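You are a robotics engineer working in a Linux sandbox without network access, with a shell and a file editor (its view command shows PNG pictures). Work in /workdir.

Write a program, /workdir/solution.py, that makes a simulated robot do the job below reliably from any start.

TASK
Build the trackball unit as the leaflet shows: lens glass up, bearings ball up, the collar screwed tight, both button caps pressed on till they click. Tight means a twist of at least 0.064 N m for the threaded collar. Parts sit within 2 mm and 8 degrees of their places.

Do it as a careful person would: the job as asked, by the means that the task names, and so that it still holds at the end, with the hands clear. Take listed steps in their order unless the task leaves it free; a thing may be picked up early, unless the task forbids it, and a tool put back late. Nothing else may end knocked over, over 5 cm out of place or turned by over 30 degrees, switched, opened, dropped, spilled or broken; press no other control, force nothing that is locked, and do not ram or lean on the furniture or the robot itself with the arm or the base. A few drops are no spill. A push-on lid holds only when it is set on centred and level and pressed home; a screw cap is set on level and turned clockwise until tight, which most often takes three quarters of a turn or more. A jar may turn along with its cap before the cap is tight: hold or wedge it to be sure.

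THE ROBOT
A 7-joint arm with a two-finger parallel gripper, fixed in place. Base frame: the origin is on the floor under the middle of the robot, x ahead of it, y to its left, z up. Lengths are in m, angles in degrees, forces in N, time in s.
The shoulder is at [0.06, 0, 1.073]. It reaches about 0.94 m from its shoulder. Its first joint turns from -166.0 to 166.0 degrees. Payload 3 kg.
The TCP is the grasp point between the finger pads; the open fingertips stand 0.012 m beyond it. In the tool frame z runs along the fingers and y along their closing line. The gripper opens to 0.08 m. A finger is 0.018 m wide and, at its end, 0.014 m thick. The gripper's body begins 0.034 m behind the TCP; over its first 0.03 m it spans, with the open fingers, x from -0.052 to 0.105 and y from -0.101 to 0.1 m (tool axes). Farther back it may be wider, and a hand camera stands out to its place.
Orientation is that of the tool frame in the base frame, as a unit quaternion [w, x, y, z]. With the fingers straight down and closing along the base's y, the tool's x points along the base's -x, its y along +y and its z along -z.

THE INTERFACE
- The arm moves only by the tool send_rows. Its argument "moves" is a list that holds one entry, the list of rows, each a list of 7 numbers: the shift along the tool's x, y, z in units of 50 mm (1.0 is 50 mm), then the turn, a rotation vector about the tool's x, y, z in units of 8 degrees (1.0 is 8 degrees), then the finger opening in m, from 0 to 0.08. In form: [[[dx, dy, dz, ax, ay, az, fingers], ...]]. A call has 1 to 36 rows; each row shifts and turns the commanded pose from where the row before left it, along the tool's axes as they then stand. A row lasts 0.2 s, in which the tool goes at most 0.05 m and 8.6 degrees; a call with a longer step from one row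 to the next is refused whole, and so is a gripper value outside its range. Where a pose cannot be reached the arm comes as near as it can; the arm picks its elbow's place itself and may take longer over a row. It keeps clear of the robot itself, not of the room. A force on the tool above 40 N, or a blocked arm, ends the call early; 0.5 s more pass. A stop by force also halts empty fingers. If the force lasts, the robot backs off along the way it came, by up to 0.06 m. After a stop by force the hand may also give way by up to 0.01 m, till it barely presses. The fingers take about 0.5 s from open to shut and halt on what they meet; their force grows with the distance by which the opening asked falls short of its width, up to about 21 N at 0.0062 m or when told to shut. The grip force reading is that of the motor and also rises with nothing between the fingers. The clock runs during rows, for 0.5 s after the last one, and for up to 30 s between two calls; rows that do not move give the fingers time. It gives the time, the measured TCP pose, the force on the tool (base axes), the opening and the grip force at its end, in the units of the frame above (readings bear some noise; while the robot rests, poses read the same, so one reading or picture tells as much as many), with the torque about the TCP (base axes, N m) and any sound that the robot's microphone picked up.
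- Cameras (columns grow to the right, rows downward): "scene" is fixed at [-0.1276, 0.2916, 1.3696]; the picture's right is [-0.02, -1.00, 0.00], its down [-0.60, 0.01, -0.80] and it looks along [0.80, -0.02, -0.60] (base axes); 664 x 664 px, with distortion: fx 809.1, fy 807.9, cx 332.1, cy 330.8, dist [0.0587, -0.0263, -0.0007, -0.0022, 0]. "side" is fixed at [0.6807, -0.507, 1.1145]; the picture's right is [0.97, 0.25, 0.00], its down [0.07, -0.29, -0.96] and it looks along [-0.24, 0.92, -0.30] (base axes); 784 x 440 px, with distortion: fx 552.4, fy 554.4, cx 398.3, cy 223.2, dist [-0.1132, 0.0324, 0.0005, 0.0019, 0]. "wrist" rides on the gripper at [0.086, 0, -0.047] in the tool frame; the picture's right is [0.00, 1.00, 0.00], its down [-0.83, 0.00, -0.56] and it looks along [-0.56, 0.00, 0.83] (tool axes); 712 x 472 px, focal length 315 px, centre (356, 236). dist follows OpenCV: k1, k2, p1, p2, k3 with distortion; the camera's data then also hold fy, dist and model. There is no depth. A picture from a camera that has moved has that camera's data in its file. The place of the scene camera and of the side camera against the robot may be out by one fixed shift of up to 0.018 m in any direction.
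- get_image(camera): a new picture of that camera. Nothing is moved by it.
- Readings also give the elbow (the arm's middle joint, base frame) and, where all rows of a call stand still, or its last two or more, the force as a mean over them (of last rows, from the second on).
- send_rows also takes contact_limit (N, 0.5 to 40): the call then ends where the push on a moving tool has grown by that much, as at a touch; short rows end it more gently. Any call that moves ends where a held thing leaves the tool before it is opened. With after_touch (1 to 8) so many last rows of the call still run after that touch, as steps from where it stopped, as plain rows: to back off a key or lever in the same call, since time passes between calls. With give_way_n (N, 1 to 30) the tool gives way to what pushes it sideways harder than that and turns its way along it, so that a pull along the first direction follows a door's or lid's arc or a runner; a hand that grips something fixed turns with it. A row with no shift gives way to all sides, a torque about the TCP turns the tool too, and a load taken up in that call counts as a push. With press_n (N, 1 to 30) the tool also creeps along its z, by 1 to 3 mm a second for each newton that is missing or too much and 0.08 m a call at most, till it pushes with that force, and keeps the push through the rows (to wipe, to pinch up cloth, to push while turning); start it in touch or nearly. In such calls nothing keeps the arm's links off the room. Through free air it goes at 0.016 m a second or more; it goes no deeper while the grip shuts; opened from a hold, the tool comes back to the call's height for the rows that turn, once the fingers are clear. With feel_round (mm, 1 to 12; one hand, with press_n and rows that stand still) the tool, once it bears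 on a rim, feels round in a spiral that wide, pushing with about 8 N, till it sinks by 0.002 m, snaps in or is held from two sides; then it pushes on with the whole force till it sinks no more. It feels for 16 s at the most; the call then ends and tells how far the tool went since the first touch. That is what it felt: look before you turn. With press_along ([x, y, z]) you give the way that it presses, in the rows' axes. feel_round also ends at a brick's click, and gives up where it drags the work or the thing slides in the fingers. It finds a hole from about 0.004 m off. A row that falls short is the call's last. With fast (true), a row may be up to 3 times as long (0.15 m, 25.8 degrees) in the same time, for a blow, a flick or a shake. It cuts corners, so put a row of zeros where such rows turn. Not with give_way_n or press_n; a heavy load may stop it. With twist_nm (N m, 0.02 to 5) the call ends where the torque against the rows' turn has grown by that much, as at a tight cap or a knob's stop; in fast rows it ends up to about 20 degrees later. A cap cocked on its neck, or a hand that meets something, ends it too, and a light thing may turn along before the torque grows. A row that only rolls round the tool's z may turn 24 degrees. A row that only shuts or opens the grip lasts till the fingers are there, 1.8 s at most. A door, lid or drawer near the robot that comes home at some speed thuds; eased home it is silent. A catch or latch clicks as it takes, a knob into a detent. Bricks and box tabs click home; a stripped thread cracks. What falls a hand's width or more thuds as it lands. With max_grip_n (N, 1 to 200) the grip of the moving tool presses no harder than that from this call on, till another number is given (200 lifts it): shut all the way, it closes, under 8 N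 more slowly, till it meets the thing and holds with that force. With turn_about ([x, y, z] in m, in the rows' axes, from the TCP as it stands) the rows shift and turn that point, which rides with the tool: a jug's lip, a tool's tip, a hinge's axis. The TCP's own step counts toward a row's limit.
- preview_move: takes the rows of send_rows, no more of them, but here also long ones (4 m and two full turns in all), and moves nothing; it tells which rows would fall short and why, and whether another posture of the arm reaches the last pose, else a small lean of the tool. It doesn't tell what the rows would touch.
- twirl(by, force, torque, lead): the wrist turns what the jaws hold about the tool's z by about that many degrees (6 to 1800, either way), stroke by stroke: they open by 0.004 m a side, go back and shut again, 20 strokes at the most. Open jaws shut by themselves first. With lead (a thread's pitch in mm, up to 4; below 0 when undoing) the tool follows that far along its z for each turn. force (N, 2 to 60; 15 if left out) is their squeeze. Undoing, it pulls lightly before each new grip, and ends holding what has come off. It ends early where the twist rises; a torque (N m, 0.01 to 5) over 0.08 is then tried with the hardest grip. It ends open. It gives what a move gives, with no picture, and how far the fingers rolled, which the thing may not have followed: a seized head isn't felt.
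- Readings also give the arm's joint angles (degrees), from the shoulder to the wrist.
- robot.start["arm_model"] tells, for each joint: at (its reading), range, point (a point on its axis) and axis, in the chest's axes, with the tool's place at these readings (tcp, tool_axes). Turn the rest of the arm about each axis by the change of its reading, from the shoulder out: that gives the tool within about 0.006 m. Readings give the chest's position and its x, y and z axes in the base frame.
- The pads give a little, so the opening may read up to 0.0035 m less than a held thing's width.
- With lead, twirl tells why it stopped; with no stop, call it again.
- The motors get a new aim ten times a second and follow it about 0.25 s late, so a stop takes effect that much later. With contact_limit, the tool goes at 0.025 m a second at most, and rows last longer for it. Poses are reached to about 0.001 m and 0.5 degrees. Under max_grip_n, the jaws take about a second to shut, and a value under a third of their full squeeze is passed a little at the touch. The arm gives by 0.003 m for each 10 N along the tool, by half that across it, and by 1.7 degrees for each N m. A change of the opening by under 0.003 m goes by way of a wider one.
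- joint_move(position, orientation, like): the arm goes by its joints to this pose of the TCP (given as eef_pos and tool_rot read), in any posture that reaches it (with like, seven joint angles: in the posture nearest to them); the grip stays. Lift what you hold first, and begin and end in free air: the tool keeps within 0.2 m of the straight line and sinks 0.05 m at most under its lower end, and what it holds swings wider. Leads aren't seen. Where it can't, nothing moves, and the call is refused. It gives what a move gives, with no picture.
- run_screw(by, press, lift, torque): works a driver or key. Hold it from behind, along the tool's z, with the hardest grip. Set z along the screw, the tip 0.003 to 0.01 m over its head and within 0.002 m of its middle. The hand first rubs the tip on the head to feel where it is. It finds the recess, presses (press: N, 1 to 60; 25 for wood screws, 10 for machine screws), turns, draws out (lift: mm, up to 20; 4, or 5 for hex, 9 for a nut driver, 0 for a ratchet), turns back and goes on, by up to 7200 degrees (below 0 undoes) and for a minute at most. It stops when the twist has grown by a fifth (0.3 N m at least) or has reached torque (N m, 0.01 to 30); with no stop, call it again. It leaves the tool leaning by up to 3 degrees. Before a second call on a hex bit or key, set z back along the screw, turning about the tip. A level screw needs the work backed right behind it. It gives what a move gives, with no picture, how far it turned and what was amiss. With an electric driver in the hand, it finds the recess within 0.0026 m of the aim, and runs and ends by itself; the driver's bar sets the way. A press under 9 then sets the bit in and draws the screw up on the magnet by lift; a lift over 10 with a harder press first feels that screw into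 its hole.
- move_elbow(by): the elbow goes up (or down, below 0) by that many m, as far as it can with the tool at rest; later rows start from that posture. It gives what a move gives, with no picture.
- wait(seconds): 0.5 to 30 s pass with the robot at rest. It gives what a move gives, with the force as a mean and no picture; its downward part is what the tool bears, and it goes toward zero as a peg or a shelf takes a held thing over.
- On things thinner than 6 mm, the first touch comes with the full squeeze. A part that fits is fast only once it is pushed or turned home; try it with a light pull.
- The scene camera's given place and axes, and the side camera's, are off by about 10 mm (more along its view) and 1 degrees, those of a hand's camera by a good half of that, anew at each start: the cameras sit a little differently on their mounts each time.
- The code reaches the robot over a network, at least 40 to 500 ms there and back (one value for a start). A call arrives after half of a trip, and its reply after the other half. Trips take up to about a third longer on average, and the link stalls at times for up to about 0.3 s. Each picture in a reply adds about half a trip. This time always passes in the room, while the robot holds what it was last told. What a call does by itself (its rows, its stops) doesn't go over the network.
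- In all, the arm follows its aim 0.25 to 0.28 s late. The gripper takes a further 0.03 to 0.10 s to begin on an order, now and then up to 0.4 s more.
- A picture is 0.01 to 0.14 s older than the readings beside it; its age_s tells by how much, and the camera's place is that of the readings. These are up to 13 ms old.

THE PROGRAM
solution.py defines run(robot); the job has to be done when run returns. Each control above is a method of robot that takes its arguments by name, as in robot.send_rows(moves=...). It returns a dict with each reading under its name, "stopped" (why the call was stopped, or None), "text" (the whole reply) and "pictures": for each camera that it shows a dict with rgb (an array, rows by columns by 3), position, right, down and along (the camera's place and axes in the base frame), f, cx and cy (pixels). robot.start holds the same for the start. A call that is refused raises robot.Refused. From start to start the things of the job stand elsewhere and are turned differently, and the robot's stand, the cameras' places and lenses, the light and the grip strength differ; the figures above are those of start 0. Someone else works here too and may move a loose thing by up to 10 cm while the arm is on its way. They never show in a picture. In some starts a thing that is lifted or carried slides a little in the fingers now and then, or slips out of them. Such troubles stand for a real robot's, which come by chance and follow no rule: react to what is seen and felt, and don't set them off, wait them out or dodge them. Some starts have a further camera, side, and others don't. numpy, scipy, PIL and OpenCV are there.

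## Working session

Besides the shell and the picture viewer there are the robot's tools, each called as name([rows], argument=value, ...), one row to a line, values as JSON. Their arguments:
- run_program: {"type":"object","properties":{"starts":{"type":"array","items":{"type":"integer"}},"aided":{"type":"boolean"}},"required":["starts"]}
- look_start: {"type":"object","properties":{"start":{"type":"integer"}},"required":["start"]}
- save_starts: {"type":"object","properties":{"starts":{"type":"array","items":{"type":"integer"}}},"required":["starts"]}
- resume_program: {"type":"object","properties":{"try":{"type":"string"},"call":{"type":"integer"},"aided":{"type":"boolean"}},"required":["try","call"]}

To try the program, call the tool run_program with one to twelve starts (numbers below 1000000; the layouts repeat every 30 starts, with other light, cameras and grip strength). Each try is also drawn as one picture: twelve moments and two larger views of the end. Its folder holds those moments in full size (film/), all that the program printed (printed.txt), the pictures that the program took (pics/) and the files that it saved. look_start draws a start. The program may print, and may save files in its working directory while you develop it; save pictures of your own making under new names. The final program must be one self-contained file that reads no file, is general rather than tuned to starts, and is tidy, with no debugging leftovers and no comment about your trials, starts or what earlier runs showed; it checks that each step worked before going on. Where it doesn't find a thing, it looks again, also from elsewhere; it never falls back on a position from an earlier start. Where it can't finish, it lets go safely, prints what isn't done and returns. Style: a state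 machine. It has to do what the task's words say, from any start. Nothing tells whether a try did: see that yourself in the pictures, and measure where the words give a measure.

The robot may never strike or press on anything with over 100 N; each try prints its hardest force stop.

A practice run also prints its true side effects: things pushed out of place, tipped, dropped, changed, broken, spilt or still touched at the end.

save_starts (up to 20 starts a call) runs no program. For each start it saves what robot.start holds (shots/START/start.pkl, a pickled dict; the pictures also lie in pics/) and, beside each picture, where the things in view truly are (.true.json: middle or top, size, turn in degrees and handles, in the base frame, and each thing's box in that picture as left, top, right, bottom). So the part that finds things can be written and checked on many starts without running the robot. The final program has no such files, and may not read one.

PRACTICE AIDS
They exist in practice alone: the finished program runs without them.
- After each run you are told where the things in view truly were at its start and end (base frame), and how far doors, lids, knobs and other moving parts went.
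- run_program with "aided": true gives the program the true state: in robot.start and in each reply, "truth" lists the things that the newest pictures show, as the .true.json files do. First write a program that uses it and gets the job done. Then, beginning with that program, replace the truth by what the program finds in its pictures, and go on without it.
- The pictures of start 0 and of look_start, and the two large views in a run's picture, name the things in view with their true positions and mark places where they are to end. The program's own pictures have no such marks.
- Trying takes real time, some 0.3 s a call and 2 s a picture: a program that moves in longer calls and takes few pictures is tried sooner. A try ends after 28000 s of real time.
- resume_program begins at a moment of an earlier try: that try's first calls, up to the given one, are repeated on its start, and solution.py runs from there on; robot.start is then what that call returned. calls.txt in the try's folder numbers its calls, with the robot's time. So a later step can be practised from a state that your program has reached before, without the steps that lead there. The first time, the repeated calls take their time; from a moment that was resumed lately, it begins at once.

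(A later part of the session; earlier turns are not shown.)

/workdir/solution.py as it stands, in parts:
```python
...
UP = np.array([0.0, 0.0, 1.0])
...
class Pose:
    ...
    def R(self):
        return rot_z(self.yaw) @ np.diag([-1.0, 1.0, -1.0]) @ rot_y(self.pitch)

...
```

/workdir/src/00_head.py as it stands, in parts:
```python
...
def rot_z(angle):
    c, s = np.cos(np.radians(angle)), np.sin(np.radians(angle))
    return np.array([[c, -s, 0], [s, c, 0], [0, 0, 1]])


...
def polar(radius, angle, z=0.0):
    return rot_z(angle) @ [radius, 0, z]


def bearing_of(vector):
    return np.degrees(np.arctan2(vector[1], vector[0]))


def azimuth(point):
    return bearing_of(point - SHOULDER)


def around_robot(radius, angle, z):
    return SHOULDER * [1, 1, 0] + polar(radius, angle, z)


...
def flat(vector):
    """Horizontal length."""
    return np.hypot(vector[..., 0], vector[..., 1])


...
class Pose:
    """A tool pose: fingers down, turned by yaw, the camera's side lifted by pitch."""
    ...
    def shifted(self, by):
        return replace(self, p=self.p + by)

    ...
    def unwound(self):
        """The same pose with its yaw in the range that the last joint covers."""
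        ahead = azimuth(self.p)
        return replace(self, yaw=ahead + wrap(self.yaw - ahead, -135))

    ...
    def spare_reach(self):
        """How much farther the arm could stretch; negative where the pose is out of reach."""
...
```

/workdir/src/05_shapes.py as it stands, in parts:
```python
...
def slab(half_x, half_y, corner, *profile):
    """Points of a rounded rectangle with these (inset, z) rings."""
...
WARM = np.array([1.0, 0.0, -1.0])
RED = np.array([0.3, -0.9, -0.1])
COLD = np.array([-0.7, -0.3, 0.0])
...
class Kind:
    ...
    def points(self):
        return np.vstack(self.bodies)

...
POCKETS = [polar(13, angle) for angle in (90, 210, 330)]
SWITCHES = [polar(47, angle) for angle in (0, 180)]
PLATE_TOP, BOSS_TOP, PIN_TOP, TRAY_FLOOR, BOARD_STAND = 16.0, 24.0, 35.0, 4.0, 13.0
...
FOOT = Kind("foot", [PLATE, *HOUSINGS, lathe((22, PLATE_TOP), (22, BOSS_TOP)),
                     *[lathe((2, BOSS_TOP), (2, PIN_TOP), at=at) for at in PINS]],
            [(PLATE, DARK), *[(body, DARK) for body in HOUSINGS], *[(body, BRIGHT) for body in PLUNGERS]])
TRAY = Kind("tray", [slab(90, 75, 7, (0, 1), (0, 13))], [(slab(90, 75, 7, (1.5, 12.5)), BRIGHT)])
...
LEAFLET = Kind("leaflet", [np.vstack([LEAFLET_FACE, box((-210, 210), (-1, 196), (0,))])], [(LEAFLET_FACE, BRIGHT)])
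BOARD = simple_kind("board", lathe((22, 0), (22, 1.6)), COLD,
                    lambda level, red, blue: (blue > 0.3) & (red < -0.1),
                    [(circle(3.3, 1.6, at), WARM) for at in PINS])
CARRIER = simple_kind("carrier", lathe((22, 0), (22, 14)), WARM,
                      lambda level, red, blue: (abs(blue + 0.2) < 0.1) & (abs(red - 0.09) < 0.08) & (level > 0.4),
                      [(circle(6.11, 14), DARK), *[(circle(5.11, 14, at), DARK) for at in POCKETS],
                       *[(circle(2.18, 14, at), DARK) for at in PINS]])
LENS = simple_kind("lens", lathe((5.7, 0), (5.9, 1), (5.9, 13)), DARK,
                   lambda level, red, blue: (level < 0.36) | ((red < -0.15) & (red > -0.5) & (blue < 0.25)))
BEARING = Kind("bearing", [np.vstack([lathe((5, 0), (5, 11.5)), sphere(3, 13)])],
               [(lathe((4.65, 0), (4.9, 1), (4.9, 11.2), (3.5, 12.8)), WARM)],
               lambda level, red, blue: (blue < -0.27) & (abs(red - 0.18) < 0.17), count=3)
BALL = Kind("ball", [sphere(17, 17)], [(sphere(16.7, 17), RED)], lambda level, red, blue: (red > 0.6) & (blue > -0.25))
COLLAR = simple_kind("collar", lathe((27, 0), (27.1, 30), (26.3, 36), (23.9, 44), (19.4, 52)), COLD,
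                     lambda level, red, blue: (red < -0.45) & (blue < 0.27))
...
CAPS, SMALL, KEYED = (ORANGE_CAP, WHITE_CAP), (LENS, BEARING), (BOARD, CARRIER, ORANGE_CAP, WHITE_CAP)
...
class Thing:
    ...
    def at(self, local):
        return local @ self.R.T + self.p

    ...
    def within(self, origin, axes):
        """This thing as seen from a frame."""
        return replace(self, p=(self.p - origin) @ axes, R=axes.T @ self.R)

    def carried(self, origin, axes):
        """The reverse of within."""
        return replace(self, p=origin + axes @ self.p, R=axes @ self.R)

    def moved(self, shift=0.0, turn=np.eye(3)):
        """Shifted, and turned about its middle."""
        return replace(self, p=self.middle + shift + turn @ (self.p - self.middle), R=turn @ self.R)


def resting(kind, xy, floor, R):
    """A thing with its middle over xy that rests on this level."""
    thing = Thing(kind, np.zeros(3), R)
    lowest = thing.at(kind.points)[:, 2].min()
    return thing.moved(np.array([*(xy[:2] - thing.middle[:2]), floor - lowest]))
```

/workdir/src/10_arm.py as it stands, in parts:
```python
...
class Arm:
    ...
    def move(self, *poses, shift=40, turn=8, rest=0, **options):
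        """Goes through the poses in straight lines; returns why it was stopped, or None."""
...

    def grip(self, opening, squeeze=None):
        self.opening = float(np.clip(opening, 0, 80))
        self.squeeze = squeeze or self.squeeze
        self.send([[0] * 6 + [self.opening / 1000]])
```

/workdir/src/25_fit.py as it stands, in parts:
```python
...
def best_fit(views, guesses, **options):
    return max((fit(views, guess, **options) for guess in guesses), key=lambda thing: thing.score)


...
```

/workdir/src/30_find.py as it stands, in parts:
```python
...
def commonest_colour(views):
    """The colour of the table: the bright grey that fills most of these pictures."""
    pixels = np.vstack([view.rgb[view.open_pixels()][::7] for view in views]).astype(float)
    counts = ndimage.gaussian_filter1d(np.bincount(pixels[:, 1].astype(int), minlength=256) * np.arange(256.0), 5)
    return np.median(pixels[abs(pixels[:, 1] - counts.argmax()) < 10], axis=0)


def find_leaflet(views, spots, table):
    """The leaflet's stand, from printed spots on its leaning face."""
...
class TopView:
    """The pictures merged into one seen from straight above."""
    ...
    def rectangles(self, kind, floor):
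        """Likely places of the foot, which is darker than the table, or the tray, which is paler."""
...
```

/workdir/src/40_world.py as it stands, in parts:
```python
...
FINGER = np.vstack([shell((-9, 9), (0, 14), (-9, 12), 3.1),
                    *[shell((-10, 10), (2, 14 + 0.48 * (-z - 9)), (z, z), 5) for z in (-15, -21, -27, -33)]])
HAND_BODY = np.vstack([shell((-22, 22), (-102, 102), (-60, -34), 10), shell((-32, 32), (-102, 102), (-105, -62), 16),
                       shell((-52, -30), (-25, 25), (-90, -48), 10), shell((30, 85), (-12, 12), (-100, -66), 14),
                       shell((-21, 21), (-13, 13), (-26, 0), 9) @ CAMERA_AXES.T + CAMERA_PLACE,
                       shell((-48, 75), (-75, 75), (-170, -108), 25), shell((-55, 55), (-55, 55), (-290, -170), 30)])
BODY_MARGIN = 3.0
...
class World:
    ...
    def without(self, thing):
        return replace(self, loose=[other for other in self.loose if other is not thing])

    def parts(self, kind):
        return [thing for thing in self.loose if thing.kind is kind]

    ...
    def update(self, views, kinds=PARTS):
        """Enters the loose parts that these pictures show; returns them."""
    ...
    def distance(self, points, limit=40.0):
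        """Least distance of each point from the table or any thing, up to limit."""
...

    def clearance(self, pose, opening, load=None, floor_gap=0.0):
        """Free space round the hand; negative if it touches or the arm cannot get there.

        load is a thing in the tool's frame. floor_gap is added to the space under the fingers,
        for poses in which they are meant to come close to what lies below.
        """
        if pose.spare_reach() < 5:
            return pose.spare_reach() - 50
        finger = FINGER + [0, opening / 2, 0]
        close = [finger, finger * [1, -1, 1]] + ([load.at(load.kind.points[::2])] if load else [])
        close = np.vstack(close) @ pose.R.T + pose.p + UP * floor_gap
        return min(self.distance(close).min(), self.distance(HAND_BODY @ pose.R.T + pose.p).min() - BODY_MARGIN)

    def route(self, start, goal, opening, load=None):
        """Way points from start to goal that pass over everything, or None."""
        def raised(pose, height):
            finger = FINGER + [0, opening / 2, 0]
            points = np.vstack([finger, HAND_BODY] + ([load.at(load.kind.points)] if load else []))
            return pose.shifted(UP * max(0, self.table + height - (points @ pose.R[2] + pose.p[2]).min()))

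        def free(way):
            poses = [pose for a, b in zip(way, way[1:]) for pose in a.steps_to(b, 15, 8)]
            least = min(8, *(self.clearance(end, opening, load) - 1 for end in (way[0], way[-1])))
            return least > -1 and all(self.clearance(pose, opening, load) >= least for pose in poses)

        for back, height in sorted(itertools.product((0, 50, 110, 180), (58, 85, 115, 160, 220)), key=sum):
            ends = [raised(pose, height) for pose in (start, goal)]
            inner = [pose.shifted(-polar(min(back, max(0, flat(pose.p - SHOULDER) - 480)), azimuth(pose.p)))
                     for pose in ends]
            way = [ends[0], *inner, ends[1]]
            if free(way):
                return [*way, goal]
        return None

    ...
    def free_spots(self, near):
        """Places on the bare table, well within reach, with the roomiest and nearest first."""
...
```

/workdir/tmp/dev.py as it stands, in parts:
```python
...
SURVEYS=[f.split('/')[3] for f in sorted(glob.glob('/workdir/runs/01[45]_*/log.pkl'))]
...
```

```bash
cd /workdir; python3 - <<'E'
s=open('src/05_shapes.py').read()
s=s.replace("(3.5, 12.8)), WARM)]","(3.5, 12.8)), BRASS)]").replace("RED = np","BRASS = np.array([0.4, 0.0, -1.0])\nRED = np")
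open('src/05_shapes.py','w').write(s)
s=open('src/10_arm.py').read()
s=s.replace('''    def grip(self, opening''','''    def settle(self, goal, within=0.2):
        """Comes down onto a pose, and again with the miss allowed for, until it is hit closely."""
        miss = np.zeros(3)
        for _ in range(4):
            aim = goal.shifted(-miss)
            if self.move(aim.shifted(3 * UP), aim, rest=1):
                return
            error = self.p - goal.p
            if flat(error) < within and abs(error[2]) < 0.5:
                return
            miss += error

    def lower(self, z, limit):
        """Goes straight down to z, or until it touches something; returns whether it touched."""
        return bool(self.move(self.aim.shifted(UP * (z - self.p[2])), shift=2.5, contact_limit=limit))

    def rise(self, by):
        return self.move(self.aim.shifted(UP * by), shift=12)

    def grip(self, opening''')
open('src/10_arm.py','w').write(s)
E
cat > src/50_plan.py <<'E'
# ---------------------------------------------------------------- the leaflet's steps, and grasps for them

@dataclass(eq=False)
class Step:
    """One part and its place; heights are over the underside of the foot."""
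    kind: Kind
    at: np.ndarray            # its place on the foot
    home: float               # height of its underside when it is in place
    entry: float              # height at which it meets what guides it
    release: float            # height at which it is let go
    tips: float               # height of the fingertips over its underside while it is held
    tool_yaws: tuple = tuple(range(0, 360, 15))   # in the foot's frame; the first is preferred if only two
    offset: float = 0.0       # the fingers keep this much farther from the foot's middle than the part

    def goal(self, foot, z=None):
        return Thing(self.kind, foot.at(self.at + UP * (self.home if z is None else z)), foot.R)


CARRIER_TOP = BOSS_TOP + BOARD.height + CARRIER.height
MIDDLE = np.zeros(3)
STEPS = (
    Step(BOARD, MIDDLE, BOSS_TOP, PIN_TOP, BOSS_TOP + 3.2, -2.5),
    Step(CARRIER, MIDDLE, CARRIER_TOP - 14, PIN_TOP, CARRIER_TOP - 14, 4),
    Step(LENS, MIDDLE, 32.6, CARRIER_TOP, 33.8, 7),
    *[Step(BEARING, at, 33.3, CARRIER_TOP, 34.3, 6.5, (bearing_of(at) + 180, bearing_of(at)), 3) for at in POCKETS],
    Step(BALL, MIDDLE, 44.2, 46, 44.5, 9),
    Step(COLLAR, MIDDLE, PLATE_TOP, CARRIER_TOP, 21, 22),
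    *[Step(kind, at, 16.8, 23, 16.8, 5, (bearing_of(at) + 180, bearing_of(at))) for kind, at in zip(CAPS, SWITCHES)],
)


@dataclass
class Transfer:
    """Where the hand takes a thing, and where it lets it go."""
    thing: Thing
    grasp: Pose
    opening: float
    release: Pose


def width_across(thing, yaw):
    return np.ptp(thing.at(thing.kind.points) @ polar(1, yaw + 90))


def pinch(place, tips, yaw, pitch=0.0):
    """The pose with the fingers round place and their lowest corner at the height tips."""
    pose = Pose(np.zeros(3), yaw, pitch)
    corners = np.array([[-9, 0, 12], [9, 0, 12]]) @ pose.R.T
    lead = pose.R @ [np.clip(-pitch / 5, -9, 9), 0, 12]
    return pose.shifted([*(place - lead)[:2], tips - corners[:, 2].min()]).unwound()


def grasp_room(world, thing, pose):
    """Free space round a grasp, and the opening to come in with."""
    width, others = width_across(thing, pose.yaw), world.without(thing)
    rooms = [(others.clearance(pose, min(width + gap, 80), floor_gap=6 if pose.p[2] < others.table + 21 else 0)
              if gap else 0, min(width + gap, 80)) for gap in (12,)]
    return rooms[0]


E
python3 - <<'E'
s=open('/workdir/src/50_plan.py').read()
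s=s[:s.index('def grasp_room')]+'''def grasp_room(world, thing, pose):
    """Free space round a grasp, and the opening to come in with."""
    for gap in (12, 6):
        opening = width_across(thing, pose.yaw) + gap
        room = world.without(thing).clearance(pose, opening)
        if room > 2:
            break
    return min(room, gap), opening


def mount_poses(world, step):
    """The tool poses at which a step can be done, each with its merit."""
    goal, poses = step.goal(world.foot, step.release), []
    others = replace(world, foot=None, fitted=[], loose=world.loose)
    outward = world.foot.R @ step.at / max(np.linalg.norm(step.at), 1)
    for rank, yaw in enumerate(step.tool_yaws):
        pose = pinch(goal.p + step.offset * outward, goal.p[2] + step.tips, world.foot.yaw + yaw)
        room = min(others.clearance(pose, width_across(goal, pose.yaw) + 8), pose.spare_reach() - 5)
        if room > 3:
            liked = -20 * rank if len(step.tool_yaws) == 2 else -abs(pose.yaw - azimuth(pose.p)) / 30
            poses.append((min(room, 15) + liked, pose))
    return poses


def plan_mounting(world, step, thing):
    """The best way to take a thing straight to its place, or None."""
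    if thing.tilt > 10:
        return None
    goal, places = step.goal(world.foot), mount_poses(world.without(thing), step)
    rooms, plans = {}, []
    for merit, place in places:
        if thing.kind in KEYED:
            yaws = [place.yaw + thing.yaw - goal.yaw + half for half in ((0, 180) if thing.kind in CAPS else (0,))]
        else:
            yaws = range(0, 360, 10)
        for yaw in yaws:
            aside = rot_z(yaw - place.yaw) @ (place.p - goal.p)
            grasp = pinch(thing.p + aside, thing.p[2] + step.tips, yaw)
            key = tuple(np.round([*grasp.p, grasp.yaw], 1))
            if key not in rooms:
                rooms[key] = grasp_room(world, thing, grasp)
            room, opening = rooms[key]
            if room > 1:
                plans.append((merit + 3 * room - abs(grasp.yaw - place.yaw) / 40, Transfer(thing, grasp, opening, place)))
    return max(plans, key=lambda plan: plan[0])[1] if plans else None


def moving_grasps(world, thing):
    """Grasps good enough to carry a thing to another spot, with the pitch to let it go at; best first."""
    floor = thing.at(thing.kind.points)[:, 2].min()
    if thing.kind in SMALL and thing.tilt > 45:
        ahead = bearing_of(thing.R[:, 2])
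        end = thing.at(UP * (8.5 if thing.tilt < 135 else 6.5))
        options = [(-30, end, 1, ahead, 45, -22), (-20, end, 1, ahead + 180, -22, 45)] if thing.tilt < 135 else []
        options += [(abs(pitch) / 5, thing.middle, 1, ahead + half, pitch, pitch)
                    for half in (0, 180) for pitch in (0, -10, 10, -20, 20, 30, 40, 50)]
    else:
        yaws = thing.yaw + np.arange(90, 450, 180) if thing.kind in CAPS else range(0, 360, 15)
        yaws = [*yaws, thing.yaw, thing.yaw + 180] if thing.kind in CAPS else yaws
        heights = {BOARD: (-3,), BALL: (7,), COLLAR: (18,)}.get(thing.kind, (3, 5))
        options = [(abs(pitch) / 5 + tips / 2, thing.middle, tips, yaw, pitch, pitch) for yaw in yaws
                   for tips in heights for pitch in (0, -10, 10, -20, 20, 30, 40)]
    grasps = []
    for cost, place, tips, yaw, pitch, end_pitch in options:
        grasp = pinch(place, floor + tips, yaw, pitch)
        room, opening = grasp_room(world, thing, grasp)
        if room > 0.5:
            grasps.append((cost - 2 * min(room, 6) - min(grasp.spare_reach(), 25) / 5, grasp, opening, end_pitch))
    return [grasp[1:] for grasp in sorted(grasps, key=lambda grasp: grasp[0])]


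def plan_move(world, step, thing):
    """A way to put a thing, stood up if it lies, on a spot from which it can go on; or None."""
    others = world.without(thing)
    for (grasp, opening, pitch), spot in itertools.product(moving_grasps(world, thing)[:5], others.free_spots(thing.p)[:60:6]):
        load = thing.within(grasp.p, grasp.R)
        for turn in sorted(range(-180, 180, 30), key=abs):
            release = Pose(np.zeros(3), grasp.yaw + turn + azimuth(spot) - azimuth(thing.p), pitch)
            turned = load.carried(release.p, release.R)
            lowest = min(turned.at(turned.kind.points)[:, 2].min(), (FINGER @ release.R[2]).min() - 1)
            release = release.shifted([*(spot - turned.middle)[:2], spot[2] - lowest]).unwound()
            put = load.carried(release.p, release.R)
            put = resting(put.kind, put.middle, spot[2], rot_z(put.yaw) if put.tilt < 40 else put.R)
            after = replace(others, loose=others.loose + [put])
            if others.clearance(release, opening) > 0.5 and (
                    plan_mounting(after, step, put) if put.tilt < 40 else
                    any(first.pitch != last for first, _, last in moving_grasps(after, put))):
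                return Transfer(thing, grasp, opening, release)
    return None


def foot_suits(world):
    """Whether the hand can do every step with the foot where it is; loose parts will be gone by then."""
    bare = replace(world, loose=[])
    options = (len(mount_poses(bare, step)) for step in STEPS[::-1])
    return all(count >= (10 if len(step.tool_yaws) > 2 else 1) for count, step in zip(options, STEPS[::-1]))


def plan_foot_shift(world):
    """The smallest slide of the foot after which it suits, or None."""
    foot, inward = world.foot, azimuth(world.foot.p) + 180
    others, rim = replace(world, foot=None, fitted=[], table=-np.inf), slab(64, 38, 16, (0, 8))
    rim = np.vstack([rim + share * (np.roll(rim, 1, 0) - rim) for share in np.arange(0, 1, 0.05)])
    options = itertools.product((15, 30, 45, 60, 80), (0, -20, 20, -45, 45, -70, 70), (0, -13, 13, -26, 26))
    for length, side, turn in sorted(options, key=lambda option: option[0] + abs(option[2]) / 2 + abs(option[1]) / 20):
        shift = polar(length, inward + side)
        way = [foot.moved(shift * share, rot_z(turn * share)) for share in np.linspace(0.1, 1, 10)]
        if min(others.distance(stage.at(rim)).min() for stage in way) < 4 or not foot_suits(replace(world, foot=way[-1])):
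            continue
        for pitch, yaw in itertools.product((0, -10, 10, 20), sorted(range(-90, 195, 15), key=abs)):
            grasp = pinch(foot.p, foot.p[2] + PLATE_TOP + 1.5, azimuth(foot.p) + yaw, pitch)
            release = grasp.turned(turn, foot.p).shifted(shift)
            if world.clearance(grasp, 54) > 1 and replace(world, foot=way[-1]).clearance(release, 54) > 1:
                return Transfer(foot, grasp, 54, release)
    return None


'''
open('/workdir/src/50_plan.py','w').write(s)
s=open('/workdir/src/40_world.py').read()
old=s[s.index('    def clearance'):s.index('    def route')]
new='''    def clearance(self, pose, opening, load=None):
        """Free space round the hand and its load (a thing in its frame); negative if it cannot be there.

        The space under the fingers counts tenfold, as heights are known much better than places.
        """
        if pose.spare_reach() < 5:
            return pose.spare_reach() - 50
        finger = FINGER + [0, opening / 2, 0]
        close = [finger, finger * [1, -1, 1]] + ([load.at(load.kind.points[::2])] if load else [])
        close = np.vstack(close) @ pose.R.T + pose.p
        room = self.distance(close).min()
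        if 0 < room < 10:
            room = min(10 * room, self.distance(close + 9 * room * UP).min())
        return min(room, self.distance(HAND_BODY @ pose.R.T + pose.p).min() - BODY_MARGIN)

'''
open('/workdir/src/40_world.py','w').write(s.replace(old,new))
E
cat > tmp/t7.py <<'E'
exec(open('/workdir/tmp/dev.py').read())
import json
def truth_world(s):
    T={}
    for f in sorted(glob.glob(f'/workdir/shots/{s}/pics/*.true.json')):
        for t in json.load(open(f))['things']: T[(t['name'],tuple(t['centre']))]=t
    for f in glob.glob('/workdir/runs/*_start*/log.pkl'):
        if int(f.split('start')[1].split('/')[0])%30==s and f.split('/')[3][:3] in('014','015'):
            for l in pickle.load(open(f,'rb')):
                for t in l['truth'] or []: T[(t['name'],tuple(t['centre']))]=t
    return list(T.values())
M=pickle.load(open('/workdir/tmp/mounts.pkl','rb'))
for r in SURVEYS[int(sys.argv[1]):int(sys.argv[2])]:
    L,V,o,T=load(r); o.mount[:],P=M[r]
    try: w=pickle.load(open(f'/workdir/tmp/w_{r}.pkl','rb'))
    except Exception: pass
    o.table_colour=commonest_colour(V[3:]); w=World()
    lf=w.leaflet=find_leaflet(V,P,740); tl=[t for t in T if t['name']=='leaflet'][0]
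    if r=='014_start31': lf=w.leaflet=Thing(LEAFLET,np.r_[np.array(tl['centre'][:2])*1000,740]-rot_z(tl['yaw'])@[0,96.5,0],rot_z(tl['yaw']))
    tv=w.top_view=TopView(V,around_robot(680,azimuth(lf.p),0),752,lf.bodies)
    w.foot=best_fit(V,[g.moved(0,rot_z(a)) for g in tv.rectangles(FOOT,740) for a in (0,180)],hidden_by=lf.bodies,reaches=(6,4,3,2))
    w.tray=best_fit(V,tv.rectangles(TRAY,740),hidden_by=lf.bodies+w.foot.bodies,reaches=(6,4,3,2))
    w.update(V); t0=time.time()
    print(r,'suits',foot_suits(w),end=' ')
    if not foot_suits(w):
        p=plan_foot_shift(w); print(p and (p.release.p-p.grasp.p,p.release.yaw-p.grasp.yaw,p.grasp.pitch),round(time.time()-t0,1))
        if p: w.foot=w.foot.within(p.grasp.p,p.grasp.R).carried(p.release.p,p.release.R)
    for st in STEPS:
        t0=time.time(); th=w.parts(st.kind)[0]; p=plan_mounting(w,st,th); m=''
        if not p: p=plan_move(w,st,th); m='MOVE'
        print(st.kind.name[:4]+m,p and f"{p.grasp.yaw-azimuth(p.grasp.p):.0f}/{p.grasp.pitch:.0f}>{p.release.yaw-azimuth(p.release.p):.0f}/{p.release.pitch:.0f} o{p.opening:.0f} r{len(w.without(th).route(p.grasp,p.release,10) or [])}",f'({time.time()-t0:.1f})',end='; ')
        w=w.without(th); w.fitted=w.fitted+[st.goal(w.foot).within(w.foot.p,w.foot.R)]
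    print()
E
python3 tmp/t7.py 0 9
```

```text
014_start31 suits False (array([-31.99, -31.63,   0.  ]), np.float64(25.999999999999993), -10) 0.6
boar -50/0>58/0 o56 r5 (0.1); carr -107/0>28/0 o56 r5 (0.1); lensMOVE 177/30>116/30 o24 r5 (0.1); bear -58/0>-48/0 o22 r5 (0.1); bear 27/0>74/0 o22 r5 (0.3); bear 192/0>192/0 o22 r5 (0.2); ball 11/0>-2/0 o46 r5 (0.1); collMOVE 163/30>163/30 o66 r5 (0.2); oran 129/0>40/0 o52 r5 (0.0); whit 48/0>45/0 o52 r5 (0.0); 
014_start32 suits True boar 27/0>3/0 o56 r5 (0.1); carr 65/0>3/0 o56 r5 (0.1); lens -55/0>-12/0 o24 r5 (0.2); bear 155/0>154/0 o22 r5 (0.1); bear -38/0>-89/0 o22 r5 (0.2); bearMOVE -18/-10>-18/-10 o22 r5 (0.4); ball 6/0>3/0 o46 r5 (0.2); coll -16/0>3/0 o66 r5 (0.1); oranMOVE -28/0>-28/0 o32 r5 (0.1); whit 24/0>59/0 o52 r5 (0.1); 
015_start30 suits True boar 14/0>5/0 o56 r5 (0.1); carr -28/0>95/0 o56 r5 (0.1); lens -11/0>5/0 o24 r5 (0.2); bear 149/0>185/0 o22 r5 (0.2); bear -53/0>-56/0 o22 r5 (0.1); bear 53/0>67/0 o22 r5 (0.1); ball -10/0>5/0 o46 r5 (0.1); coll 18/0>5/0 o66 r5 (0.1); oranMOVE 189/20>189/20 o52 r5 (0.3); whit -68/0>-89/0 o52 r5 (0.1); 
015_start33 suits True boar 107/0>8/0 o56 r5 (0.1); carr 155/0>23/0 o56 r5 (0.1); lens -25/0>-7/0 o24 r5 (0.1); bear -4/0>85/0 o22 r5 (0.3); bear 50/0>23/0 o22 r5 (0.1); bear -19/0>-38/0 o22 r5 (0.1); ball -20/0>-7/0 o46 r5 (0.1); coll 1/0>-7/0 o66 r5 (0.1); oranMOVE 52/0>52/0 o32 r5 (0.1); whit 2/0>174/0 o52 r5 (0.0); 
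015_start34 suits True boar -71/0>45/0 o56 r5 (0.1); carr -25/0>0/0 o56 r5 (0.1); lens -101/0>0/0 o18 r5 (0.2); bear -72/0>-61/0 o22 r5 (0.1); bear 48/0>62/0 o22 r5 (0.1); bear 149/0>180/0 o22 r5 (0.1); ball -30/0>0/0 o46 r5 (0.1); coll -5/0>0/0 o66 r5 (0.1); oran 3/0>28/0 o52 r5 (0.0); whit 61/0>33/0 o52 r5 (0.0); 
015_start35 suits True boar 197/0>-1/0 o56 r5 (0.1); carr -56/0>-1/0 o56 r5 (0.1); lensMOVE None (1.0); bear 8/0>15/0 o22 r5 (0.3); bear 106/0>135/0 o22 r5 (0.2); bear -61/0>-107/0 o22 r5 (0.2); ball 10/0>-1/0 o46 r5 (0.1); coll 19/0>-1/0 o66 r5 (0.1); oran -33/0>-80/0 o52 r5 (0.0); whit 50/0>108/0 o52 r5 (0.0); 
015_start36 suits True boar -80/0>69/0 o56 r5 (0.1); carr -17/0>-36/0 o56 r5 (0.1); lensMOVE -5/-10>-35/-10 o24 r5 (0.6); bearMOVE 17/-20>17/-20 o22 r5 (0.4); bear 6/0>86/0 o22 r5 (0.3); bear 60/0>24/0 o22 r5 (0.2); ball -44/0>-6/0 o46 r5 (0.2); coll -21/0>-6/0 o66 r5 (0.2); oran 21/0>51/0 o52 r5 (0.1); whit 112/0>58/0 o52 r5 (0.0); 
015_start41 suits True boar 26/0>-27/0 o56 r5 (0.1); carr 179/0>3/0 o56 r5 (0.1); lensMOVE 107/40>107/40 o18 r5 (1.2); bear 101/0>124/0 o22 r5 (0.1); bear 95/0>62/0 o22 r5 (0.1); bear -8/0>3/0 o22 r5 (0.2); ball -5/0>3/0 o46 r5 (0.1); coll 25/0>3/0 o66 r5 (0.1); oran -52/0>35/0 o52 r5 (0.0); whit 41/0>31/0 o52 r5 (0.1); 
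015_start43 suits True boar 17/0>-1/0 o56 r5 (0.1); carr -45/0>-1/0 o56 r5 (0.1); lens 14/0>-1/0 o24 r5 (0.2); bearMOVE 166/30>166/30 o22 r5 (0.3); bear -97/0>-78/0 o22 r5 (0.2); bear 65/0>45/0 o22 r5 (0.1); ball 24/0>-1/0 o46 r5 (0.1); coll 47/0>-1/0 o66 r5 (0.1); oran 53/0>78/0 o52 r5 (0.0); whit 3/0>69/0 o52 r5 (0.1); 
```

```bash
cd /workdir; ls . src tmp runs; wc -l src/*; cat src/00_head.py src/05_shapes.py src/10_arm.py
```

```text
.:
pics
runs
shots
solution.py
src
start0
tmp

runs:
003_start0
004_start0
005_start0
006_start0
007_start0
008_start0
009_start0
010_start0
011_start0
012_start0
013_start0
014_start31
014_start32
015_start30
015_start33
015_start34
015_start35
015_start36
015_start37
015_start38
015_start39
015_start40
015_start41
015_start42
015_start43

src:
00_head.py
05_shapes.py
10_arm.py
20_view.py
25_fit.py
30_find.py
40_world.py
50_plan.py
dev_survey.py

tmp:
a.png
b.png
base.py
base2.py
c.png
d.png
dev.py
e.png
e1.py
e2.py
e3.py
e4.py
e5.py
e6.py
e7.py
e8.py
edge.py
edge2.py
g1.py
g2.py
g3.py
g4.py
g5.py
g6.py
g7.py
geo.py
k0.npy
k1.npy
leaf.py
m0.png
m1.png
m2.png
m3.png
m4.png
mm.png
mont.py
mounts.pkl
show.py
t1.py
t2.py
t3.py
t4.py
t5.py
t6.py
t7.py
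  107 src/00_head.py
  172 src/05_shapes.py
   88 src/10_arm.py
  151 src/20_view.py
  118 src/25_fit.py
  218 src/30_find.py
  166 src/40_world.py
  169 src/50_plan.py
   22 src/dev_survey.py
 1211 total
"""Builds the trackball unit that the leaflet shows.

Lengths are in millimetres and angles in degrees; only class Arm and class View talk in metres.
"""
import itertools
from dataclasses import dataclass, field, replace
from functools import cached_property

import cv2
import numpy as np
from scipy import ndimage
from scipy.optimize import least_squares
from scipy.spatial.transform import Rotation

UP = np.array([0.0, 0.0, 1.0])
SHOULDER = np.array([60.0, 0.0, 1073.0])
NOMINAL_TABLE = 740.0


class Trouble(Exception):
    """A step did not work; the state machine looks again and decides what to do."""


# ---------------------------------------------------------------- geometry

def rot_z(angle):
    c, s = np.cos(np.radians(angle)), np.sin(np.radians(angle))
    return np.array([[c, -s, 0], [s, c, 0], [0, 0, 1]])


def rot_y(angle):
    c, s = np.cos(np.radians(angle)), np.sin(np.radians(angle))
    return np.array([[c, 0, s], [0, 1, 0], [-s, 0, c]])


def polar(radius, angle, z=0.0):
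    return rot_z(angle) @ [radius, 0, z]


def bearing_of(vector):
    return np.degrees(np.arctan2(vector[1], vector[0]))


def azimuth(point):
    return bearing_of(point - SHOULDER)


def around_robot(radius, angle, z):
    return SHOULDER * [1, 1, 0] + polar(radius, angle, z)


def wrap(angle, low=-180.0, period=360.0):
    return (angle - low) % period + low


def flat(vector):
    """Horizontal length."""
    return np.hypot(vector[..., 0], vector[..., 1])


@dataclass(frozen=True)
class Pose:
    """A tool pose: fingers down, turned by yaw, the camera's side lifted by pitch."""
    p: np.ndarray
    yaw: float
    pitch: float = 0.0

    @property
    def R(self):
        return rot_z(self.yaw) @ np.diag([-1.0, 1.0, -1.0]) @ rot_y(self.pitch)

    def shifted(self, by):
        return replace(self, p=self.p + by)

    def at_height(self, z):
        return replace(self, p=np.array([self.p[0], self.p[1], z]))

    def turned(self, angle, pivot):
        return Pose(pivot + rot_z(angle) @ (self.p - pivot), self.yaw + angle, self.pitch)

    def unwound(self):
        """The same pose with its yaw in the range that the last joint covers."""
        ahead = azimuth(self.p)
        return replace(self, yaw=ahead + wrap(self.yaw - ahead, -135))

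    def towards(self, other, share):
        return Pose(self.p + share * (other.p - self.p), self.yaw + share * (other.yaw - self.yaw),
                    self.pitch + share * (other.pitch - self.pitch))

    def steps_to(self, other, shift, turn):
        count = max(np.linalg.norm(other.p - self.p) / shift,
                    np.hypot(other.yaw - self.yaw, other.pitch - self.pitch) / turn, 1)
        count = int(np.ceil(count - 1e-6))
        return [self.towards(other, (i + 1) / count) for i in range(count)]

    def spare_reach(self):
        """How much farther the arm could stretch; negative where the pose is out of reach."""
        if not -108 <= self.yaw - azimuth(self.p) <= 198:
            return -100.0
        along = self.R[:, 2]
        flange = self.p - 207 * along
        outward = flange - SHOULDER
        outward -= along * (outward @ along)
        wrist = flange - 88 * outward / np.linalg.norm(outward)
        return 719 - np.linalg.norm(wrist - SHOULDER)


# ---------------------------------------------------------------- shapes

def circle(radius, z, at=(0, 0), count=36):
    angles = np.arange(count) * 2 * np.pi / count
    return np.c_[at[0] + radius * np.cos(angles), at[1] + radius * np.sin(angles), np.full(count, z)]


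def lathe(*profile, at=(0, 0)):
    """Points of a body of revolution with these (radius, z) rings."""
    return np.vstack([circle(radius, z, at) for radius, z in profile])


def sphere(radius, z):
    return lathe(*[(radius * np.cos(a), z + radius * np.sin(a)) for a in np.radians(np.arange(-85, 90, 10))])


def slab(half_x, half_y, corner, *profile):
    """Points of a rounded rectangle with these (inset, z) rings."""
    rings = []
    for inset, z in profile:
        arc = circle(corner - inset, z)
        rings.append(arc + np.sign(arc.round(6)) * [half_x - corner, half_y - corner, 0])
    return np.vstack(rings)


def box(x, y, z):
    return np.array(list(itertools.product(x, y, z)), float)


def finger_bodies(opening):
    """Convex pieces of the two fingers in the tool frame."""
    inner = opening / 2
    tip = box((-9, 9), (inner - 1, inner + 14.5), (12, -8))
    shank = np.vstack([box((-9, 9), (inner + 3, inner + 16), (10,)),
                       box((-10.5, 10.5), (inner + 9, inner + 27), (-40,))])
    return [piece * [1, side, 1] for piece in (tip, shank) for side in (1, -1)]


# Edge contrasts: weights on red, green and blue by which the inside exceeds the outside.
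BRIGHT = np.array([0.3, 0.6, 0.1])
DARK = -BRIGHT
WARM = np.array([1.0, 0.0, -1.0])
BRASS = np.array([0.4, 0.0, -1.0])
RED = np.array([0.3, -0.9, -0.1])
COLD = np.array([-0.7, -0.3, 0.0])


@dataclass(eq=False)
class Kind:
    """A sort of thing, with its origin in the middle of its underside."""
    name: str
    bodies: list            # convex pieces that it is made of
    outline: list           # (convex piece, contrast) pairs whose edges show in a picture
    colour: object = None   # test on (level, redness, blueness)
    count: int = 1

    @cached_property
    def points(self):
        return np.vstack(self.bodies)

    @cached_property
    def height(self):
        return self.points[:, 2].max()

    @cached_property
    def half(self):
        return self.points[:, :2].max(0)

    @cached_property
    def prisms(self):
        """Its pieces as upright prisms with round corners: (middle, half size, corner radius)."""
        prisms = []
        for body in self.bodies:
            middle, half = (body.max(0) + body.min(0)) / 2, np.ptp(body, axis=0) / 2
            corner = (half[:2].sum() - abs(body - middle)[:, :2].sum(1).max()) / (2 - np.sqrt(2))
            prisms.append((middle, half, min(corner, *half[:2])))
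        return prisms


def simple_kind(name, body, contrast, colour, marks=(), count=1):
    return Kind(name, [body], [(body, contrast), *marks], colour, count)


PINS = [polar(17.5, angle) for angle in (30, 150)]
POCKETS = [polar(13, angle) for angle in (90, 210, 330)]
SWITCHES = [polar(47, angle) for angle in (0, 180)]
PLATE_TOP, BOSS_TOP, PIN_TOP, TRAY_FLOOR, BOARD_STAND = 16.0, 24.0, 35.0, 4.0, 13.0

PLATE = slab(64, 38, 16, (0.5, 1), (0, 3), (0, 14), (1.5, PLATE_TOP))
HOUSINGS = [box((-3.83, 3.83), (-9.83, 9.83), (PLATE_TOP, 22.2)) + at for at in SWITCHES]
PLUNGERS = [box((-1.47, 1.47), (-6.97, -3.03), (22.5, 23.0)) + at for at in SWITCHES]
FOOT = Kind("foot", [PLATE, *HOUSINGS, lathe((22, PLATE_TOP), (22, BOSS_TOP)),
                     *[lathe((2, BOSS_TOP), (2, PIN_TOP), at=at) for at in PINS]],
            [(PLATE, DARK), *[(body, DARK) for body in HOUSINGS], *[(body, BRIGHT) for body in PLUNGERS]])
TRAY = Kind("tray", [slab(90, 75, 7, (0, 1), (0, 13))], [(slab(90, 75, 7, (1.5, 12.5)), BRIGHT)])
STAND = Kind("board stand", [lathe((16, 0), (16, BOARD_STAND - TRAY_FLOOR))], [])
LEAFLET_LEAN = np.tan(np.radians(30))
LEAFLET_FACE = np.array([[x, y, z] for x in (-210, 210) for y, z in ((2, 3.5), (150, 260))], float)
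LEAFLET = Kind("leaflet", [np.vstack([LEAFLET_FACE, box((-210, 210), (-1, 196), (0,))])], [(LEAFLET_FACE, BRIGHT)])

BOARD = simple_kind("board", lathe((22, 0), (22, 1.6)), COLD,
                    lambda level, red, blue: (blue > 0.3) & (red < -0.1),
                    [(circle(3.3, 1.6, at), WARM) for at in PINS])
CARRIER = simple_kind("carrier", lathe((22, 0), (22, 14)), WARM,
                      lambda level, red, blue: (abs(blue + 0.2) < 0.1) & (abs(red - 0.09) < 0.08) & (level > 0.4),
                      [(circle(6.11, 14), DARK), *[(circle(5.11, 14, at), DARK) for at in POCKETS],
                       *[(circle(2.18, 14, at), DARK) for at in PINS]])
LENS = simple_kind("lens", lathe((5.7, 0), (5.9, 1), (5.9, 13)), DARK,
                   lambda level, red, blue: (level < 0.36) | ((red < -0.15) & (red > -0.5) & (blue < 0.25)))
BEARING = Kind("bearing", [np.vstack([lathe((5, 0), (5, 11.5)), sphere(3, 13)])],
               [(lathe((4.65, 0), (4.9, 1), (4.9, 11.2), (3.5, 12.8)), BRASS)],
               lambda level, red, blue: (blue < -0.27) & (abs(red - 0.18) < 0.17), count=3)
BALL = Kind("ball", [sphere(17, 17)], [(sphere(16.7, 17), RED)], lambda level, red, blue: (red > 0.6) & (blue > -0.25))
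COLLAR = simple_kind("collar", lathe((27, 0), (27.1, 30), (26.3, 36), (23.9, 44), (19.4, 52)), COLD,
                     lambda level, red, blue: (red < -0.45) & (blue < 0.27))
CAP_BODY = slab(9.85, 19.8, 4.1, (0, 0), (0, 10.5), (0.4, 11.4), (1.3, 11.85))
ORANGE_CAP = simple_kind("orange cap", CAP_BODY, WARM, lambda level, red, blue: (red > 0.4) & (blue < -0.3))
WHITE_CAP = Kind("white cap", [CAP_BODY], [(slab(9.85, 19.8, 4.1, (0.3, 11.2)), BRIGHT)],
                 lambda level, red, blue: (level > 1.15) & (abs(blue + 0.055) < 0.045) & (abs(red - 0.04) < 0.04))
PARTS = (BOARD, COLLAR, BALL, CARRIER, ORANGE_CAP, WHITE_CAP, BEARING, LENS)
CAPS, SMALL, KEYED = (ORANGE_CAP, WHITE_CAP), (LENS, BEARING), (BOARD, CARRIER, ORANGE_CAP, WHITE_CAP)


@dataclass(eq=False)
class Thing:
    kind: Kind
    p: np.ndarray
    R: np.ndarray = field(default_factory=lambda: np.eye(3))
    score: float = 0.0

    @property
    def yaw(self):
        return bearing_of(self.R[:, 0])

    @property
    def tilt(self):
        return np.degrees(np.arccos(np.clip(self.R[2, 2], -1, 1)))

    @property
    def middle(self):
        return self.at(UP * self.kind.height / 2)

    @property
    def bodies(self):
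        return [self.at(body) for body in self.kind.bodies]

    def at(self, local):
        return local @ self.R.T + self.p

    def local(self, points):
        return (points - self.p) @ self.R

    def within(self, origin, axes):
        """This thing as seen from a frame."""
        return replace(self, p=(self.p - origin) @ axes, R=axes.T @ self.R)

    def carried(self, origin, axes):
        """The reverse of within."""
        return replace(self, p=origin + axes @ self.p, R=axes @ self.R)

    def moved(self, shift=0.0, turn=np.eye(3)):
        """Shifted, and turned about its middle."""
        return replace(self, p=self.middle + shift + turn @ (self.p - self.middle), R=turn @ self.R)


def resting(kind, xy, floor, R):
    """A thing with its middle over xy that rests on this level."""
    thing = Thing(kind, np.zeros(3), R)
    lowest = thing.at(kind.points)[:, 2].min()
    return thing.moved(np.array([*(xy[:2] - thing.middle[:2]), floor - lowest]))


# ---------------------------------------------------------------- the arm

class Arm:
    """Sends rows and keeps track of the pose that the arm was last told to take."""

    def __init__(self, robot):
        self.robot = robot
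        self.reply = robot.start
        self.opening = 80.0
        self.squeeze = 200
        self.clicked = False
        self.aim = self.measured()
        self.aim_axes = self.axes

    @property
    def p(self):
        return 1000 * np.array(self.reply["eef_pos"])

    @property
    def axes(self):
        w, x, y, z = self.reply["tool_rot"]
        return Rotation.from_quat([x, y, z, w]).as_matrix()

    @property
    def width(self):
        return 1000 * self.reply["grip_width"]

    @property
    def force(self):
        return np.array(self.reply.get("mean force", self.reply["wrist_force"]))

    def measured(self):
        axes = self.axes
        yaw = bearing_of(axes[:, 1]) - 90
        return Pose(self.p, yaw, np.degrees(np.arctan2(axes[2, 0], -axes[2, 2]))).unwound()

    def send(self, rows, **options):
        """Runs the rows; returns why they were stopped, or None."""
        for first in range(0, len(rows), 36):
            batch = [[float(value) for value in row] for row in rows[first:first + 36]]
            self.reply = self.robot.send_rows(moves=[batch], max_grip_n=self.squeeze, **options)
            self.clicked |= any(word in str(self.reply.get("heard")) for word in ("snap", "click"))
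            if self.reply["stopped"]:
                return self.reply["stopped"]
        return None

    def move(self, *poses, shift=40, turn=8, rest=0, **options):
        """Goes through the poses in straight lines; returns why it was stopped, or None."""
        rows = []
        for goal in poses:
            for pose in self.aim.steps_to(goal, shift, turn):
                step = self.aim_axes.T @ (pose.p - self.aim.p) / 50
                twist = Rotation.from_matrix(self.aim_axes.T @ pose.R).as_rotvec(degrees=True) / 8
                rows.append([*step, *twist, self.opening / 1000])
                self.aim, self.aim_axes = pose, pose.R
        stopped = self.send(rows + [[0] * 6 + [self.opening / 1000]] * rest, **options)
        if stopped:
            self.aim_here()
        return stopped

    def aim_here(self):
        self.aim, self.aim_axes = self.measured(), self.axes

    def settle(self, goal, within=0.2):
        """Comes down onto a pose, and again with the miss allowed for, until it is hit closely."""
        miss = np.zeros(3)
        for _ in range(4):
            aim = goal.shifted(-miss)
            if self.move(aim.shifted(3 * UP), aim, rest=1):
                return
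            error = self.p - goal.p
            if flat(error) < within and abs(error[2]) < 0.5:
                return
            miss += error

    def lower(self, z, limit):
        """Goes straight down to z, or until it touches something; returns whether it touched."""
        return bool(self.move(self.aim.shifted(UP * (z - self.p[2])), shift=2.5, contact_limit=limit))

    def rise(self, by):
        return self.move(self.aim.shifted(UP * by), shift=12)

    def grip(self, opening, squeeze=None):
        self.opening = float(np.clip(opening, 0, 80))
        self.squeeze = squeeze or self.squeeze
        self.send([[0] * 6 + [self.opening / 1000]])
```

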